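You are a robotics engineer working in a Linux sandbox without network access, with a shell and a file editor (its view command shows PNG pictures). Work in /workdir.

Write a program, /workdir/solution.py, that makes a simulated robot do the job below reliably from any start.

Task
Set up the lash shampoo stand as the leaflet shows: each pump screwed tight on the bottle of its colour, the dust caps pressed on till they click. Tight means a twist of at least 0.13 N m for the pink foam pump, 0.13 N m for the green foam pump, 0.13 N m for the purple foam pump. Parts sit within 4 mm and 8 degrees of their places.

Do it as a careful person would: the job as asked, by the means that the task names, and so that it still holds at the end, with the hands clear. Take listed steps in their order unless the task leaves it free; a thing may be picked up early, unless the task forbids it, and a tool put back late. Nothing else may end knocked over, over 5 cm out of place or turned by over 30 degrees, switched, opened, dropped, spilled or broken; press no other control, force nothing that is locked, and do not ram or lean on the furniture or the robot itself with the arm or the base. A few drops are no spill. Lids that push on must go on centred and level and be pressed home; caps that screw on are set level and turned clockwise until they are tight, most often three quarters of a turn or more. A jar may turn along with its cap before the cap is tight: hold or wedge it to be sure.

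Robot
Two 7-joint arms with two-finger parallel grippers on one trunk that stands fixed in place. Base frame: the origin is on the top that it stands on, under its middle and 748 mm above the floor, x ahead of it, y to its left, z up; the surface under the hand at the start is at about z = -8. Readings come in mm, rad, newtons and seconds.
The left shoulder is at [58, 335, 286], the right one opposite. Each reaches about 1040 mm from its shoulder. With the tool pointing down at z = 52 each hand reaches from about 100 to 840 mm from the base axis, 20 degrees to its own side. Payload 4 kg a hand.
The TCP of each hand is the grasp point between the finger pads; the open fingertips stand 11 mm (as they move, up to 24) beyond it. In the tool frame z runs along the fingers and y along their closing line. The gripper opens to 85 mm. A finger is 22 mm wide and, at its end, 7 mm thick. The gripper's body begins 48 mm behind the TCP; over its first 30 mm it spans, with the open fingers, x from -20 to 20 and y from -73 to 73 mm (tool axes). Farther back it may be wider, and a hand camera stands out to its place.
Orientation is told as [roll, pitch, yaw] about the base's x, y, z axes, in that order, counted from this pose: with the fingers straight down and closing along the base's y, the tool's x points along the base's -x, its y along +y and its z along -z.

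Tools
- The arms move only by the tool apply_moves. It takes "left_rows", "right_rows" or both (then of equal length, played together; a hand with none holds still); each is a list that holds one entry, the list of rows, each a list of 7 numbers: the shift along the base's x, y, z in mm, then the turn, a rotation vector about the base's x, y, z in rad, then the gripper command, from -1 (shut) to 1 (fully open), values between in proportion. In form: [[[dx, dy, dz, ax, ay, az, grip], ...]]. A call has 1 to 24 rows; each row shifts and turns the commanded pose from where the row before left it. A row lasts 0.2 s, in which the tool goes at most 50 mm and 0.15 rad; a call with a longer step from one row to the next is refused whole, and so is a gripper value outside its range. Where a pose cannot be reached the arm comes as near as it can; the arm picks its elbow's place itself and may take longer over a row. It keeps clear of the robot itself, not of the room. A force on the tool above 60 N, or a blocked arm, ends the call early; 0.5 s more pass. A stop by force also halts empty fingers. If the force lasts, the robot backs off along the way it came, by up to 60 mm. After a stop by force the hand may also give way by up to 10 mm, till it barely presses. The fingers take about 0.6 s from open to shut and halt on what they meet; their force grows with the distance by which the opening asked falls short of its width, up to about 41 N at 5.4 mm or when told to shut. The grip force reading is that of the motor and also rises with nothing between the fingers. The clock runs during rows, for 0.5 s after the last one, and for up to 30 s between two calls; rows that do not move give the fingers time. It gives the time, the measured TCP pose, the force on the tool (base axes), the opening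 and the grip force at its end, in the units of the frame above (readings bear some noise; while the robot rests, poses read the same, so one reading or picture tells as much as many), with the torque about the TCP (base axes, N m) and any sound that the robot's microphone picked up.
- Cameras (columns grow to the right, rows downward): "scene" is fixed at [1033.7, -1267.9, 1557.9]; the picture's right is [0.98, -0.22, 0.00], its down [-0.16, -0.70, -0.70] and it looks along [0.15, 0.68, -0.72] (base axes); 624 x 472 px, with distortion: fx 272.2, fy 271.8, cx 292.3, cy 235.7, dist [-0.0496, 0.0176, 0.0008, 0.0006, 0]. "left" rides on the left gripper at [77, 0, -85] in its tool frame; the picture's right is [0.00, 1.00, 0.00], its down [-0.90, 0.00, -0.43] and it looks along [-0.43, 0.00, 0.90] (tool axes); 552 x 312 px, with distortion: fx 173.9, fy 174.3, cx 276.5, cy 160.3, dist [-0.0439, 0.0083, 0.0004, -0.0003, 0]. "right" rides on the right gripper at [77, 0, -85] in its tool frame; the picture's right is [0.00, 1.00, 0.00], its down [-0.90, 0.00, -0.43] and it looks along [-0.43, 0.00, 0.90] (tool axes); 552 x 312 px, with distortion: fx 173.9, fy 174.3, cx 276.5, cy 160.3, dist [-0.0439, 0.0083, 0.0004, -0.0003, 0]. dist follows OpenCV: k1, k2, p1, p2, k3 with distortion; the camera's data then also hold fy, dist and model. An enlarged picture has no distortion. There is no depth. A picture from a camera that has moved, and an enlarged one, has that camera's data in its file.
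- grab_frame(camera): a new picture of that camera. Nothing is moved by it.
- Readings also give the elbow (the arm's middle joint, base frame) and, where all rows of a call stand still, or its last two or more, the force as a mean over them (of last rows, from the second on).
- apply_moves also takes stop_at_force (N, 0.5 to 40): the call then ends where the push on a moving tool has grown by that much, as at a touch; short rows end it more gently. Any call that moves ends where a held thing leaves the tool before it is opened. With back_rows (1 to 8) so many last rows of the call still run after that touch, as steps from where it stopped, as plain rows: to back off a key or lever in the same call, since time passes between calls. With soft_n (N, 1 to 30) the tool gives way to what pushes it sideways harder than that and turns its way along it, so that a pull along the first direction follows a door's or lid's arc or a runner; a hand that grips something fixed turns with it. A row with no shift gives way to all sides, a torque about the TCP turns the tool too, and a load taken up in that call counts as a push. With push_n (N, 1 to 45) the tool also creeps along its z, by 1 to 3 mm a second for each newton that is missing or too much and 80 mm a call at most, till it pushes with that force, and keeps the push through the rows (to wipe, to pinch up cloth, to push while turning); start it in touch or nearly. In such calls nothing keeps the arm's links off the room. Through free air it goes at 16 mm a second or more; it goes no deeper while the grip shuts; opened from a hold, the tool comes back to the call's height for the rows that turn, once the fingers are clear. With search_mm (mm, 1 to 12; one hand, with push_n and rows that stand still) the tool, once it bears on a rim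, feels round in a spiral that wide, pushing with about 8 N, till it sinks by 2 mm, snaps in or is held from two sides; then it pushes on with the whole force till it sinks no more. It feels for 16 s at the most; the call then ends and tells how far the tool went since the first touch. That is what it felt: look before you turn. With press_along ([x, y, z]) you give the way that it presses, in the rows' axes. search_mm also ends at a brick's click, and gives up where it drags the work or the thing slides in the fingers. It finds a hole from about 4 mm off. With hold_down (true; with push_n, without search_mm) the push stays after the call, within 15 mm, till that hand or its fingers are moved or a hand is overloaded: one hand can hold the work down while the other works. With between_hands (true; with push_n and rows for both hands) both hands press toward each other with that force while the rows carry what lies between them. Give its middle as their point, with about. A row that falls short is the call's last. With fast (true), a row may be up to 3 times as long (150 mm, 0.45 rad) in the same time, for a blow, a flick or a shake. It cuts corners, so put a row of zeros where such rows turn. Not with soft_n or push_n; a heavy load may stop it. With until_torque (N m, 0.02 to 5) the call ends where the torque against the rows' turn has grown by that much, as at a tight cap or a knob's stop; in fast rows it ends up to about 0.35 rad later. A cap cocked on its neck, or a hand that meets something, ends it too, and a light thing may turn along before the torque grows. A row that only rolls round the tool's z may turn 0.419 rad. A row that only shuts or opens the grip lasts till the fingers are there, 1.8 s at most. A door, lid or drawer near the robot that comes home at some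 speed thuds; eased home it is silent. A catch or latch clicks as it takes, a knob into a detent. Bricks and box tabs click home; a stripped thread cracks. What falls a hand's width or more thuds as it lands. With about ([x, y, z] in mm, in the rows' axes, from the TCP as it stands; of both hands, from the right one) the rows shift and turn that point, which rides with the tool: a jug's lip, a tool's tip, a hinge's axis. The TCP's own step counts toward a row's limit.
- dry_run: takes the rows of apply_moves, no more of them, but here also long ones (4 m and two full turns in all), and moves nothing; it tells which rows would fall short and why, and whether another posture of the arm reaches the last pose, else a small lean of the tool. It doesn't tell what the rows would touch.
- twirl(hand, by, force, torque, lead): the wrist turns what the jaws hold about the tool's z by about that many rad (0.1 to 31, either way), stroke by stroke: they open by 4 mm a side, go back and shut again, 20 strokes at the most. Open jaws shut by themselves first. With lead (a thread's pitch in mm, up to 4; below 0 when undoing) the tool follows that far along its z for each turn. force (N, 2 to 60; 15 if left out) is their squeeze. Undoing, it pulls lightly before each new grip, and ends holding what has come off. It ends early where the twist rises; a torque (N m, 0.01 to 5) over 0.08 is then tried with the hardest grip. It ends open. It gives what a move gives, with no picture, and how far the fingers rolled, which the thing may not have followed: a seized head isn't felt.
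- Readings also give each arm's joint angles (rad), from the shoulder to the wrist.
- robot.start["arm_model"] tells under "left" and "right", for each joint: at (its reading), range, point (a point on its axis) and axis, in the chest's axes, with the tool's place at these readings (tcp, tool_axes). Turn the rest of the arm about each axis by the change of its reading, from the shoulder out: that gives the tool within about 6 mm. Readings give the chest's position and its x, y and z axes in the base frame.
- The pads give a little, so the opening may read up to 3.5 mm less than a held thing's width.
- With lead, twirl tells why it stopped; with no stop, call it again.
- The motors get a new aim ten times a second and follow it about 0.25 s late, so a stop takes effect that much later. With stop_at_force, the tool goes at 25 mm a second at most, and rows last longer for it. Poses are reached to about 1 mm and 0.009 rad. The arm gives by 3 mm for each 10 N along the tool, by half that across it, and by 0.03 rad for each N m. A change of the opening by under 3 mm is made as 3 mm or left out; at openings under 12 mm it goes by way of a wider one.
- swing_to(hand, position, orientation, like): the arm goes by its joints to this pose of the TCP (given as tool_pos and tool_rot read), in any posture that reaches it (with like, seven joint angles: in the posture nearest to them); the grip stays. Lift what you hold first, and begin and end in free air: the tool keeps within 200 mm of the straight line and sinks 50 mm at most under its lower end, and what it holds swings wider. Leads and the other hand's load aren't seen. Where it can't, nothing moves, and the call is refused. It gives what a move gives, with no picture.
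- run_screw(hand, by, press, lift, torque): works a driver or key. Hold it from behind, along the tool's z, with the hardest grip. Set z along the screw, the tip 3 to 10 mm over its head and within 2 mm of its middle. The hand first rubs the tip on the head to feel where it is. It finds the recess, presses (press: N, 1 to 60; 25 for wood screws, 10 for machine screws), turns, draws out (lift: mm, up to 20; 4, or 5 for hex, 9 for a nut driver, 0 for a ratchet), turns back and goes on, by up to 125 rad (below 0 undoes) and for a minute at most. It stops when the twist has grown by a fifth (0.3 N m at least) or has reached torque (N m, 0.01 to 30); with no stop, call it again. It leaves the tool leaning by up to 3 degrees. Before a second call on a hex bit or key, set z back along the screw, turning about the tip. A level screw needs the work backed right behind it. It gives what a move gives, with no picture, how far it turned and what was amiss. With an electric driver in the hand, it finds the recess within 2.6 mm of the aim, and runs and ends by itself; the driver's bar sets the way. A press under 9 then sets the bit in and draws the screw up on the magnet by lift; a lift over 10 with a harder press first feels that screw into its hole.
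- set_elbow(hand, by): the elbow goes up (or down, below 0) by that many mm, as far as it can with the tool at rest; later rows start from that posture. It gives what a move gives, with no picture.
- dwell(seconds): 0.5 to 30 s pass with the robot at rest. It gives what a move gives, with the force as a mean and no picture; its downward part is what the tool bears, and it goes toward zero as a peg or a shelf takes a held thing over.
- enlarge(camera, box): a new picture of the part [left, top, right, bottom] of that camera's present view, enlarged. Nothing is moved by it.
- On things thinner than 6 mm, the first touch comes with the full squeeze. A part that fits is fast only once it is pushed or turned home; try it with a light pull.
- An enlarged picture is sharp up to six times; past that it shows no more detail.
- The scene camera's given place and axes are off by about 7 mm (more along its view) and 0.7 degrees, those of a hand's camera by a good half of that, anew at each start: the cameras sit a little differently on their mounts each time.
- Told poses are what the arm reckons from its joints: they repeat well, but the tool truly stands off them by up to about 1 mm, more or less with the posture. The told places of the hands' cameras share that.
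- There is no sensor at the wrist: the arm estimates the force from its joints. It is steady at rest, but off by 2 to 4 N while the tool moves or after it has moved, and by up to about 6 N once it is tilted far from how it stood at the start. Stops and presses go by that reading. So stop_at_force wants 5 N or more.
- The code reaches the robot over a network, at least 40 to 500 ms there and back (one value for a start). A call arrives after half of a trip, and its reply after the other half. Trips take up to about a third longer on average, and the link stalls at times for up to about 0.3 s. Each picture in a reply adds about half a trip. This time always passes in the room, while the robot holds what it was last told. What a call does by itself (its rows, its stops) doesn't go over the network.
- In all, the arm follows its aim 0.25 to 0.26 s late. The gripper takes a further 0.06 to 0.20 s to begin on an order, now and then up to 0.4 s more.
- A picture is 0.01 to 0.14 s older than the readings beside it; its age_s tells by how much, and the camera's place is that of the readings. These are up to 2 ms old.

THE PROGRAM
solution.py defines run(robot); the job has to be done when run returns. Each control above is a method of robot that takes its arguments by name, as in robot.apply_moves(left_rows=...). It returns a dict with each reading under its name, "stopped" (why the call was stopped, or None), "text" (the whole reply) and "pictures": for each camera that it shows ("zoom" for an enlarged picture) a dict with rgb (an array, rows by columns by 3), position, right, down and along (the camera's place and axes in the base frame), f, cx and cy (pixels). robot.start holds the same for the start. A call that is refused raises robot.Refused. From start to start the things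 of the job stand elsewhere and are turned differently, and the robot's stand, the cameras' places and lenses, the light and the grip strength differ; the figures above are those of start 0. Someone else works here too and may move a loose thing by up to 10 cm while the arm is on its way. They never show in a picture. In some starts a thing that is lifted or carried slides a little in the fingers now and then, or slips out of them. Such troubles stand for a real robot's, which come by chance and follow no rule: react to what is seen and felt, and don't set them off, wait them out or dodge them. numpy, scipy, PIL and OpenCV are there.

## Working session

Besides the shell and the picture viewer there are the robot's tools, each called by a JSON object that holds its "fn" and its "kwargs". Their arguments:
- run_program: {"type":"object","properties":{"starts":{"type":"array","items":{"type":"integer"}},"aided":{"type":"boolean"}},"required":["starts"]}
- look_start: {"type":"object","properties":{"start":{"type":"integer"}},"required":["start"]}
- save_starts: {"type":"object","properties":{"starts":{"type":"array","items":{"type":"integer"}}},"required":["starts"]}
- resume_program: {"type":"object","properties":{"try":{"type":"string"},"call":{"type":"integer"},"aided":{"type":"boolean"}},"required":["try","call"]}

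Start 0 reads:
t: 0.0
left_tool_pos: [514.2, 267.1, 280.7]
left_tool_rot: [0.002, 0.0, 0.0]
left_contact_force: [0.0, 0.0, 0.0]
left_moment: [0.0, 0.0, 0.0]
left_opening: 85.2
left_grasp_force: 0.1
left_joint angles: [-0.483, 0.59, -1.061, 1.443, 0.517, 1.407, 2.553]
left_elbow: [259.0, 443.9, 639.0]
right_tool_pos: [432.1, -157.3, 301.6]
right_tool_rot: [0.002, 0.0, 0.0]
right_contact_force: [0.0, 0.0, 0.0]
right_moment: [0.0, 0.0, 0.0]
right_opening: 85.2
right_grasp_force: 0.0
right_joint angles: [-0.129, 0.349, -0.78, 1.559, 0.25, 1.335, 2.463]
right_elbow: [198.0, -355.0, 683.0]
chest position: [-0.2, 0.1, 285.8]
chest axes: [[1.0, 0.0, 0.0], [0.0, 1.0, 0.0], [0.0, 0.0, 1.0]]
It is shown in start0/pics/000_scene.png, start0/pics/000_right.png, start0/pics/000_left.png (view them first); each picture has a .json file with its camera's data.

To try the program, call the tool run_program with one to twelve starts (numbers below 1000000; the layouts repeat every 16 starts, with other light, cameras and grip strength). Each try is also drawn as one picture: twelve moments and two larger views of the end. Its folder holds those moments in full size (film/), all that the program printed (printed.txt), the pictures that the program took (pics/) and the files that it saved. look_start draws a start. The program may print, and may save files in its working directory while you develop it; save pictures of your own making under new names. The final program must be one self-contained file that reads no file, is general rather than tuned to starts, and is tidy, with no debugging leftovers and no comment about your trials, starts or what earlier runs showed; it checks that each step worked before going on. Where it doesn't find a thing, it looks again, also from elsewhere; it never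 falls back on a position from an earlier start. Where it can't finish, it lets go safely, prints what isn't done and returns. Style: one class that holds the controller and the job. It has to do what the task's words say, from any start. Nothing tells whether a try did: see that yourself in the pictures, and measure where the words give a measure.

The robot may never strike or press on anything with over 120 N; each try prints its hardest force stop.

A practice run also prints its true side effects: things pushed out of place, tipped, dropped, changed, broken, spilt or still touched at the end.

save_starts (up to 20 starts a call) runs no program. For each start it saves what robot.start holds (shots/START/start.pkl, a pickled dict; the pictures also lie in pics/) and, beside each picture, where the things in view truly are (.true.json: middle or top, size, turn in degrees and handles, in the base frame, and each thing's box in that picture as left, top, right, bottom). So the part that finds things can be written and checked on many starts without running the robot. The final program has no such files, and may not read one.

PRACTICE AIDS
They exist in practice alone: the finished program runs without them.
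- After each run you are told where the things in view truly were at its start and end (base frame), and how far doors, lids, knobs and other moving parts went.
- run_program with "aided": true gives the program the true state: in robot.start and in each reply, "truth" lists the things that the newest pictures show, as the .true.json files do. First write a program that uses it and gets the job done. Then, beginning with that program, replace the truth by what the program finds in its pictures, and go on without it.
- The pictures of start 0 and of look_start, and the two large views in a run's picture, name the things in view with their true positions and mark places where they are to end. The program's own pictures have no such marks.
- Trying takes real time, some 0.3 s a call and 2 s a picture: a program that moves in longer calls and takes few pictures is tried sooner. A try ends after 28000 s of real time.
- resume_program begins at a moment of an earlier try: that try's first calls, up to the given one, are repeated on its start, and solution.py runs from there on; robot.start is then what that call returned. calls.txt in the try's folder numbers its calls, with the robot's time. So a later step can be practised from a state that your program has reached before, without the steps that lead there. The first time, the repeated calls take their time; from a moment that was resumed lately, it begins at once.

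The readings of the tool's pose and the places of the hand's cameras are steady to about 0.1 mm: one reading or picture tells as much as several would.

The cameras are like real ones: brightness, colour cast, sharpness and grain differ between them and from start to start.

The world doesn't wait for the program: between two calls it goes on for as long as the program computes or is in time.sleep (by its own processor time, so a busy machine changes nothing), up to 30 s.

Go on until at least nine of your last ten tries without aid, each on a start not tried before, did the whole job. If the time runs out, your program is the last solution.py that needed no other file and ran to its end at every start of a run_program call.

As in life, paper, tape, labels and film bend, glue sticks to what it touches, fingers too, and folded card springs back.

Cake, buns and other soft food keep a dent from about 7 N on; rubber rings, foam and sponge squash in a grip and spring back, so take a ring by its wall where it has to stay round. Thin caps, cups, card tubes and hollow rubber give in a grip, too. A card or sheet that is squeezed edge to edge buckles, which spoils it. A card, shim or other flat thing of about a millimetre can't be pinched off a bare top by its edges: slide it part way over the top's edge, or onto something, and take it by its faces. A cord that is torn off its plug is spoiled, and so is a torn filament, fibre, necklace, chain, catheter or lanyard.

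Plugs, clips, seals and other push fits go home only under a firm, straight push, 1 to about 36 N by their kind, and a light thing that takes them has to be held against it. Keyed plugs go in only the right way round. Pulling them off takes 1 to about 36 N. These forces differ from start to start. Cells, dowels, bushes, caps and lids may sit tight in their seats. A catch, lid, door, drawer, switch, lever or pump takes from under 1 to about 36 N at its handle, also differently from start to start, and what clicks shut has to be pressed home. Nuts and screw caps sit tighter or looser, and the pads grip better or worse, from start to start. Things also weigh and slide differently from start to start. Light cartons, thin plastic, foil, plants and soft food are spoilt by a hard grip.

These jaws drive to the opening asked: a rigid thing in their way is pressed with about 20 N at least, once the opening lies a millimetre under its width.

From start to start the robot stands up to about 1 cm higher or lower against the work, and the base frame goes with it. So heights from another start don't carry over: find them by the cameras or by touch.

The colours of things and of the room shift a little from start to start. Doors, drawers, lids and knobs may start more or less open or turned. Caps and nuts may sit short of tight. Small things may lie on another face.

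```bash
cd /workdir; ls -laR . | head -50; cat start0/pics/*.json; nproc; free -g; python3 -c "import cv2,scipy,numpy;print(cv2.__version__,scipy.__version__,numpy.__version__)"
```

```text
.:
total 16
drwxr-xr-x  4 agent agent 4096 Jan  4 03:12 .
drwxr-xr-x 22 root  root  4096 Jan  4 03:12 ..
drwxr-xr-x  2 agent agent 4096 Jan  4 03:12 pics
drwxr-xr-x  3 agent agent 4096 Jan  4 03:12 start0

./pics:
total 8
drwxr-xr-x 2 agent agent 4096 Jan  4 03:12 .
drwxr-xr-x 4 agent agent 4096 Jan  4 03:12 ..

./start0:
total 12
drwxr-xr-x 3 agent agent 4096 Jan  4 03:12 .
drwxr-xr-x 4 agent agent 4096 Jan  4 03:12 ..
drwxr-xr-x 2 agent agent 4096 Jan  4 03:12 pics

./start0/pics:
total 1052
drwxr-xr-x 2 agent agent   4096 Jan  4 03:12 .
drwxr-xr-x 3 agent agent   4096 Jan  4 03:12 ..
-rw-r--r-- 1 agent agent    271 Jan  1  1970 000_left.json
-rw-r--r-- 1 agent agent 255696 Jan  1  1970 000_left.png
-rw-r--r-- 1 agent agent    269 Jan  1  1970 000_right.json
-rw-r--r-- 1 agent agent 254293 Jan  1  1970 000_right.png
-rw-r--r-- 1 agent agent    276 Jan  1  1970 000_scene.json
-rw-r--r-- 1 agent agent 537373 Jan  1  1970 000_scene.png
{"position": [436.9, 267.3, 365.2], "right": [0.0005, 1.0, 0.0024], "down": [0.9027, -0.0014, 0.4302], "along": [0.4302, 0.0019, -0.9027], "f": 173.9, "cx": 276.5, "cy": 160.3, "fy": 174.3, "dist": [-0.0439, 0.0083, 0.0004, -0.0003, 0], "model": "radial", "age_s": 0.039}{"position": [356.9, -158.5, 385.6], "right": [0.0, 1.0, 0.0028], "down": [0.9024, -0.0012, 0.4308], "along": [0.4308, 0.0025, -0.9024], "f": 173.9, "cx": 276.5, "cy": 160.3, "fy": 174.3, "dist": [-0.0439, 0.0083, 0.0004, -0.0003, 0], "model": "radial", "age_s": 0.033}{"position": [1033.7, -1267.9, 1557.9], "right": [0.9758, -0.2186, 0.0], "down": [-0.1571, -0.7013, -0.6954], "along": [0.152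, 0.6785, -0.7187], "f": 272.2, "cx": 292.3, "cy": 235.7, "fy": 271.8, "dist": [-0.0496, 0.0176, 0.0008, 0.0006, 0], "model": "radial", "age_s": 0.061}2
               total        used        free      shared  buff/cache   available
Mem:               3           0           3           0           0           3
Swap:              0           0           0
4.12.0 1.16.1 2.3.5
```

View /workdir/start0/pics/000_scene.png

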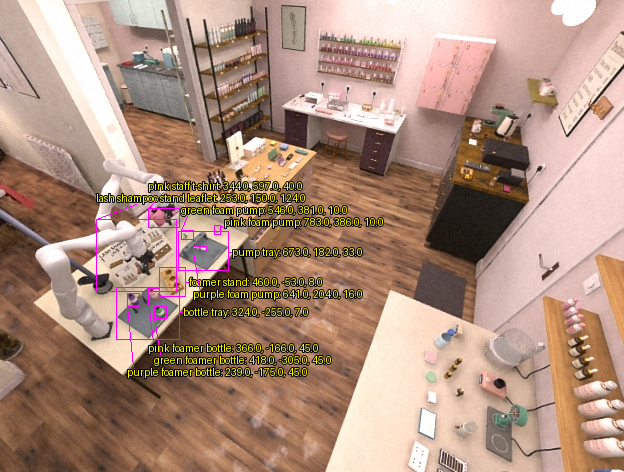

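View /workdir/start0/pics/000_right.png

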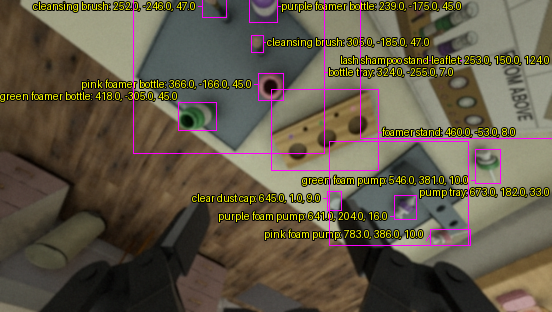

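View /workdir/start0/pics/000_left.png

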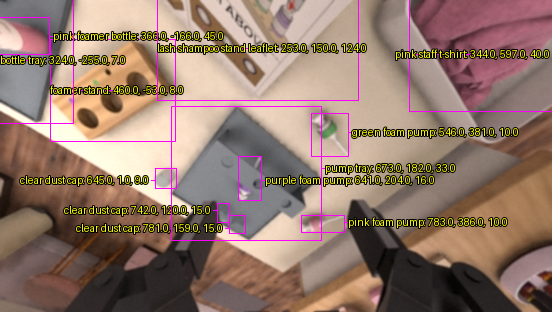

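{"fn": "save_starts", "kwargs": {"starts": [0,1,2,3,4,5,6,7,8,9,10,11,12,13,14,15]}}

```text
shots/0: start.pkl, pics/000_scene.true.json, pics/000_right.true.json, pics/000_left.true.json
shots/1: start.pkl, pics/000_scene.true.json, pics/000_right.true.json, pics/000_left.true.json
shots/2: start.pkl, pics/000_scene.true.json, pics/000_right.true.json, pics/000_left.true.json
shots/3: start.pkl, pics/000_scene.true.json, pics/000_right.true.json, pics/000_left.true.json
shots/4: start.pkl, pics/000_scene.true.json, pics/000_right.true.json, pics/000_left.true.json
shots/5: start.pkl, pics/000_scene.true.json, pics/000_right.true.json, pics/000_left.true.json
shots/6: start.pkl, pics/000_scene.true.json, pics/000_right.true.json, pics/000_left.true.json
shots/7: start.pkl, pics/000_scene.true.json, pics/000_right.true.json, pics/000_left.true.json
shots/8: start.pkl, pics/000_scene.true.json, pics/000_right.true.json, pics/000_left.true.json
shots/9: start.pkl, pics/000_scene.true.json, pics/000_right.true.json, pics/000_left.true.json
shots/10: start.pkl, pics/000_scene.true.json, pics/000_right.true.json, pics/000_left.true.json
shots/11: start.pkl, pics/000_scene.true.json, pics/000_right.true.json, pics/000_left.true.json
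start 12: the simulator could not run this start; take another
shots/13: start.pkl, pics/000_scene.true.json, pics/000_right.true.json, pics/000_left.true.json
start 14: the simulator could not run this start; take another
shots/15: start.pkl, pics/000_scene.true.json, pics/000_right.true.json, pics/000_left.true.json
```

{"fn": "look_start", "kwargs": {"start": 1}}

```text
t: 0.0
left_tool_pos: [413.8, 200.1, 320.5]
left_tool_rot: [0.0, 0.0, 0.002]
left_contact_force: [0.0, 0.0, 0.0]
left_moment: [0.0, 0.0, 0.0]
left_opening: 85.2
left_grasp_force: 0.1
left_joint angles: [-0.188, 0.227, -0.672, 1.611, 0.143, 1.354, 2.639]
left_elbow: [148.0, 354.0, 697.0]
right_tool_pos: [424.8, -177.1, 264.8]
right_tool_rot: [0.0, -0.002, -0.004]
right_contact_force: [0.0, 0.0, 0.0]
right_moment: [0.0, 0.0, 0.0]
right_opening: 85.2
right_grasp_force: 0.2
right_joint angles: [-0.211, 0.358, -0.826, 1.688, 0.281, 1.216, 2.459]
right_elbow: [198.0, -366.9, 681.9]
chest position: [-0.1, -0.0, 285.8]
chest axes: [[1.0, 0.0, 0.0], [0.0, 1.0, 0.0], [0.0, 0.0, 1.0]]
pictures: runs/002_start1/pics/000_scene.png, runs/002_start1/pics/000_right.png, runs/002_start1/pics/000_left.png
```

```bash
cd /workdir; python3 -c "
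import json,pickle
d=json.load(open('shots/0/pics/000_scene.true.json'))
print(type(d))
for t in (d if isinstance(d,list) else d.items()): print(t)
d=json.load(open('shots/0/pics/000_right.true.json'))
for t in (d if isinstance(d,list) else d.items()): print(t)
s=pickle.load(open('shots/0/start.pkl','rb'))
for k,v in s.items():
    if k!='pictures': print(k,v)
print({k:{a:(b if a!='rgb' else b.shape) for a,b in v.items()} for k,v in s['pictures'].items()})
"
```

```text
<class 'dict'>
('time_s', 0.0)
('things', [{'name': 'foamer stand', 'centre': [460.0, -53.0, 8.0], 'size': [210.0, 90.0, 32.0], 'yaw': -64.0, 'tilt': 0, 'foot_top_z': [-8.0, 24.0], 'box': [159, 267, 185, 296]}, {'name': 'pink foamer bottle', 'centre': [366.0, -166.0, 45.0], 'size': [40.0, 40.0, 95.0], 'yaw': 146.0, 'tilt': 0, 'foot_top_z': [-2.0, 93.0], 'box': [148, 288, 159, 301]}, {'name': 'green foamer bottle', 'centre': [418.0, -305.0, 45.0], 'size': [40.0, 40.0, 95.0], 'yaw': 46.0, 'tilt': 0, 'foot_top_z': [-2.0, 93.0], 'box': [154, 306, 166, 318]}, {'name': 'purple foamer bottle', 'centre': [239.0, -175.0, 45.0], 'size': [40.0, 40.0, 95.0], 'yaw': -148.0, 'tilt': 0, 'foot_top_z': [-2.0, 93.0], 'box': [127, 293, 139, 306]}, {'name': 'cleansing brush', 'centre': [252.0, -246.0, 47.0], 'size': [15.0, 15.0, 98.0], 'yaw': 49.0, 'tilt': 0, 'foot_top_z': [-2.0, 96.0]}, {'name': 'cleansing brush', 'centre': [305.0, -185.0, 47.0], 'size': [15.0, 15.0, 98.0], 'yaw': 49.0, 'tilt': 0, 'foot_top_z': [-2.0, 96.0]}, {'name': 'pink foam pump', 'centre': [783.0, 386.0, 10.0], 'size': [37.0, 37.0, 115.0], 'yaw': -159.0, 'tilt': 90, 'foot_top_z': [-12.0, 32.0], 'box': [214, 225, 220, 234]}, {'name': 'clear dust cap', 'centre': [645.0, 1.0, 9.0], 'size': [35.0, 35.0, 34.0], 'yaw': 4.0, 'tilt': 0, 'foot_top_z': [-8.0,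 26.0]}, {'name': 'green foam pump', 'centre': [546.0, 381.0, 10.0], 'size': [37.0, 37.0, 115.0], 'yaw': -48.0, 'tilt': 90, 'foot_top_z': [-15.0, 36.0], 'box': [181, 230, 193, 239]}, {'name': 'clear dust cap', 'centre': [742.0, 120.0, 15.0], 'size': [35.0, 35.0, 34.0], 'yaw': 68.0, 'tilt': 0, 'foot_top_z': [-2.0, 32.0]}, {'name': 'purple foam pump', 'centre': [641.0, 204.0, 16.0], 'size': [37.0, 37.0, 115.0], 'yaw': -23.0, 'tilt': 90, 'foot_top_z': [-2.0, 35.0], 'box': [193, 246, 206, 251]}, {'name': 'clear dust cap', 'centre': [781.0, 159.0, 15.0], 'size': [35.0, 35.0, 34.0], 'yaw': 126.0, 'tilt': 0, 'foot_top_z': [-2.0, 32.0]}, {'name': 'pump tray', 'centre': [673.0, 182.0, 33.0], 'size': [250.0, 280.0, 82.0], 'yaw': 48.0, 'tilt': 0, 'foot_top_z': [-8.0, 74.0], 'box': [178, 231, 228, 270]}, {'name': 'bottle tray', 'centre': [324.0, -255.0, 7.0], 'size': [250.0, 280.0, 30.0], 'yaw': 49.0, 'tilt': 0, 'foot_top_z': [-8.0, 22.0], 'box': [116, 287, 179, 339]}, {'name': 'lash shampoo stand leaflet', 'centre': [253.0, 150.0, 124.0], 'size': [420.0, 193.0, 265.0], 'yaw': 43.0, 'tilt': 0, 'foot_top_z': [-8.0, 257.0], 'box': [96, 219, 176, 291]}, {'name': 'pink staff t-shirt', 'centre': [344.0, 597.0, 40.0], 'corners': [[348.0, 729.0, -2.0], [246.0, 583.0, 58.0], [365.0, 484.0, 0.0], [490.0, 665.0, 4.0]], 'top_z': 141.0, 'own_corners': [[420.0, 541.0, 0.0], [324.0, 590.0, -2.0], [490.0, 640.0, 8.0], [356.0, 507.0, -2.0]], 'lies_open': 0.12, 'neck': [283.0, 695.0, 1.0], 'box': [148, 208, 179, 227]}])
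('time_s', 0.0)
('things', [{'name': 'foamer stand', 'centre': [460.0, -53.0, 8.0], 'size': [210.0, 90.0, 32.0], 'yaw': -64.0, 'tilt': 0, 'foot_top_z': [-8.0, 24.0], 'box': [271, 89, 378, 170]}, {'name': 'pink foamer bottle', 'centre': [366.0, -166.0, 45.0], 'size': [40.0, 40.0, 95.0], 'yaw': 146.0, 'tilt': 0, 'foot_top_z': [-2.0, 93.0], 'box': [258, 73, 283, 100]}, {'name': 'green foamer bottle', 'centre': [418.0, -305.0, 45.0], 'size': [40.0, 40.0, 95.0], 'yaw': 46.0, 'tilt': 0, 'foot_top_z': [-2.0, 93.0], 'box': [178, 102, 216, 130]}, {'name': 'purple foamer bottle', 'centre': [239.0, -175.0, 45.0], 'size': [40.0, 40.0, 95.0], 'yaw': -148.0, 'tilt': 0, 'foot_top_z': [-2.0, 93.0], 'box': [249, -4, 277, 22]}, {'name': 'cleansing brush', 'centre': [252.0, -246.0, 47.0], 'size': [15.0, 15.0, 98.0], 'yaw': 49.0, 'tilt': 0, 'foot_top_z': [-2.0, 96.0], 'box': [202, -4, 226, 17]}, {'name': 'cleansing brush', 'centre': [305.0, -185.0, 47.0], 'size': [15.0, 15.0, 98.0], 'yaw': 49.0, 'tilt': 0, 'foot_top_z': [-2.0, 96.0], 'box': [251, 35, 263, 52]}, {'name': 'pink foam pump', 'centre': [783.0, 386.0, 10.0], 'size': [37.0, 37.0, 115.0], 'yaw': -159.0, 'tilt': 90, 'foot_top_z': [-12.0, 32.0], 'box': [430, 229, 470, 245]}, {'name': 'clear dust cap', 'centre': [645.0, 1.0, 9.0], 'size': [35.0, 35.0, 34.0], 'yaw': 4.0, 'tilt': 0, 'foot_top_z': [-8.0, 26.0], 'box': [327, 191, 341, 210]}, {'name': 'green foam pump', 'centre': [546.0, 381.0, 10.0], 'size': [37.0, 37.0, 115.0], 'yaw': -48.0, 'tilt': 90, 'foot_top_z': [-15.0, 36.0], 'box': [475, 149, 500, 183]}, {'name': 'clear dust cap', 'centre': [742.0, 120.0, 15.0], 'size': [35.0, 35.0, 34.0], 'yaw': 68.0, 'tilt': 0, 'foot_top_z': [-2.0, 32.0]}, {'name': 'purple foam pump', 'centre': [641.0, 204.0, 16.0], 'size': [37.0, 37.0, 115.0],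 'yaw': -23.0, 'tilt': 90, 'foot_top_z': [-2.0, 35.0], 'box': [394, 195, 416, 219]}, {'name': 'clear dust cap', 'centre': [781.0, 159.0, 15.0], 'size': [35.0, 35.0, 34.0], 'yaw': 126.0, 'tilt': 0, 'foot_top_z': [-2.0, 32.0]}, {'name': 'pump tray', 'centre': [673.0, 182.0, 33.0], 'size': [250.0, 280.0, 82.0], 'yaw': 48.0, 'tilt': 0, 'foot_top_z': [-8.0, 74.0], 'box': [329, 141, 468, 245]}, {'name': 'bottle tray', 'centre': [324.0, -255.0, 7.0], 'size': [250.0, 280.0, 30.0], 'yaw': 49.0, 'tilt': 0, 'foot_top_z': [-8.0, 22.0], 'box': [133, -4, 324, 153]}, {'name': 'lash shampoo stand leaflet', 'centre': [253.0, 150.0, 124.0], 'size': [420.0, 193.0, 265.0], 'yaw': 43.0, 'tilt': 0, 'foot_top_z': [-8.0, 257.0], 'box': [360, -3, 562, 138]}, {'name': 'pink staff t-shirt', 'centre': [344.0, 597.0, 40.0], 'corners': [[348.0, 729.0, -2.0], [246.0, 583.0, 58.0], [365.0, 484.0, 0.0], [490.0, 665.0, 4.0]], 'top_z': 141.0, 'own_corners': [[420.0, 541.0, 0.0], [324.0, 590.0, -2.0], [490.0, 640.0, 8.0], [356.0, 507.0, -2.0]], 'lies_open': 0.12, 'neck': [283.0, 695.0, 1.0]}])
stopped None
text t: 0.0
left_tool_pos: [514.2, 267.1, 280.7]
left_tool_rot: [0.002, 0.0, 0.0]
left_contact_force: [0.0, 0.0, 0.0]
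left_moment: [0.0, 0.0, 0.0]
left_opening: 85.2
left_grasp_force: 0.1
left_joint angles: [-0.483, 0.59, -1.061, 1.443, 0.517, 1.407, 2.553]
left_elbow: [259.0, 443.9, 639.0]
right_tool_pos: [432.1, -157.3, 301.6]
right_tool_rot: [0.002, 0.0, 0.0]
right_contact_force: [0.0, 0.0, 0.0]
right_moment: [0.0, 0.0, 0.0]
right_opening: 85.2
right_grasp_force: 0.0
right_joint angles: [-0.129, 0.349, -0.78, 1.559, 0.25, 1.335, 2.463]
right_elbow: [198.0, -355.0, 683.0]
chest position: [-0.2, 0.1, 285.8]
chest axes: [[1.0, 0.0, 0.0], [0.0, 1.0, 0.0], [0.0, 0.0, 1.0]]
t 0.0
left_tool_pos [514.2, 267.1, 280.7]
left_tool_rot [0.002, 0.0, 0.0]
left_contact_force [0.0, 0.0, 0.0]
left_moment [0.0, 0.0, 0.0]
left_opening 85.2
left_grasp_force 0.1
left_joint angles [-0.483, 0.59, -1.061, 1.443, 0.517, 1.407, 2.553]
left_elbow [259.0, 443.9, 639.0]
right_tool_pos [432.1, -157.3, 301.6]
right_tool_rot [0.002, 0.0, 0.0]
right_contact_force [0.0, 0.0, 0.0]
right_moment [0.0, 0.0, 0.0]
right_opening 85.2
right_grasp_force 0.0
right_joint angles [-0.129, 0.349, -0.78, 1.559, 0.25, 1.335, 2.463]
right_elbow [198.0, -355.0, 683.0]
chest position [-0.2, 0.1, 285.8]
chest axes [[1.0, 0.0, 0.0], [0.0, 1.0, 0.0], [0.0, 0.0, 1.0]]
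arm_model {'left': {'at': [-0.48346, 0.59027, -1.06168, 1.44391, 0.51574, 1.40726, 2.55307], 'range': [[-3.05433, 3.05433], [-2.19911, 2.19911], [-3.05433, 3.05433], [0.03491, 2.53073], [-3.05433, 3.05433], [-2.04204, 2.04204], [-3.05433, 3.05433]], 'point': [[60.0, 330.0, -128.3], [57.5, 334.8, 0.0], [158.2, 394.8, 174.8], [259.2, 444.4, 352.7], [427.6, 325.4, 321.7], [514.4, 267.2, 304.3], [514.3, 267.3, 136.8]], 'axis': [[0.0, 0.0, -1.0], [-0.4649, 0.8854, 0.0], [0.4927, 0.2587, 0.8308], [0.4158, 0.7687, -0.486], [0.8206, -0.5474, -0.1639], [0.555, 0.8318, 0.0007], [-0.0005, 0.0012, -1.0]], 'slides': [False, False, False, False, False, False, False], 'tcp': [514.2, 267.4, -5.2], 'tool_axes': [[-1.0, -0.0001, 0.0005], [-0.0001, 1.0, 0.0012], [-0.0005, 0.0012, -1.0]]}, 'right': {'at': [-0.12863, 0.34959, -0.77946, 1.5591, 0.24906, 1.33483, 2.46283], 'range': [[-3.05433, 3.05433], [-2.19911, 2.19911], [-3.05433, 3.05433], [0.03491, 2.53073], [-3.05433, 3.05433], [-2.04204, 2.04204], [-3.05433, 3.05433]], 'point': [[60.0, -330.0, -128.3], [59.3, -335.3, 0.0], [129.9, -350.9, 197.7], [197.8, -355.1, 396.9], [352.0, -222.8, 350.0], [432.0, -157.9, 325.3], [432.0, -157.5, 157.9]], 'axis': [[0.0, 0.0, 1.0], [0.1283, 0.9917, 0.0], [-0.3396, 0.0439, -0.9395], [-0.5637, 0.7902, 0.2407], [-0.7569, -0.6108, 0.2325], [-0.6278, 0.7784, 0.001], [-0.0004, -0.0016, 1.0]], 'slides': [False, False, False, False, False, False, False], 'tcp': [432.0, -157.3, 15.8], 'tool_axes': [[-1.0, 0.0001, -0.0004], [0.0001, 1.0, 0.0016], [0.0004, 0.0016, -1.0]]}}
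{'scene': {'position': array([ 1033.7, -1267.9,  1557.9]), 'right': array([ 0.9758, -0.2186,  0.    ]), 'down': array([-0.1571, -0.7013, -0.6954]), 'along': array([ 0.152 ,  0.6785, -0.7187]), 'f': 272.2, 'cx': 292.3, 'cy': 235.7, 'fy': 271.8, 'dist': array([-0.0496,  0.0176,  0.0008,  0.0006,  0.    ]), 'model': 'radial', 'age_s': 0.061, 'rgb': (472, 624, 3)}, 'right': {'position': array([ 356.9, -158.5,  385.6]), 'right': array([0.    , 1.    , 0.0028]), 'down': array([ 0.9024, -0.0012,  0.4308]), 'along': array([ 0.4308,  0.0025, -0.9024]), 'f': 173.9, 'cx': 276.5, 'cy': 160.3, 'fy': 174.3, 'dist': array([-0.0439,  0.0083,  0.0004, -0.0003,  0.    ]), 'model': 'radial', 'age_s': 0.033, 'rgb': (312, 552, 3)}, 'left': {'position': array([436.9, 267.3, 365.2]), 'right': array([5.0e-04, 1.0e+00, 2.4e-03]), 'down': array([ 0.9027, -0.0014,  0.4302]), 'along': array([ 0.4302,  0.0019, -0.9027]), 'f': 173.9, 'cx': 276.5, 'cy': 160.3, 'fy': 174.3, 'dist': array([-0.0439,  0.0083,  0.0004, -0.0003,  0.    ]), 'model': 'radial', 'age_s': 0.039, 'rgb': (312, 552, 3)}}
```

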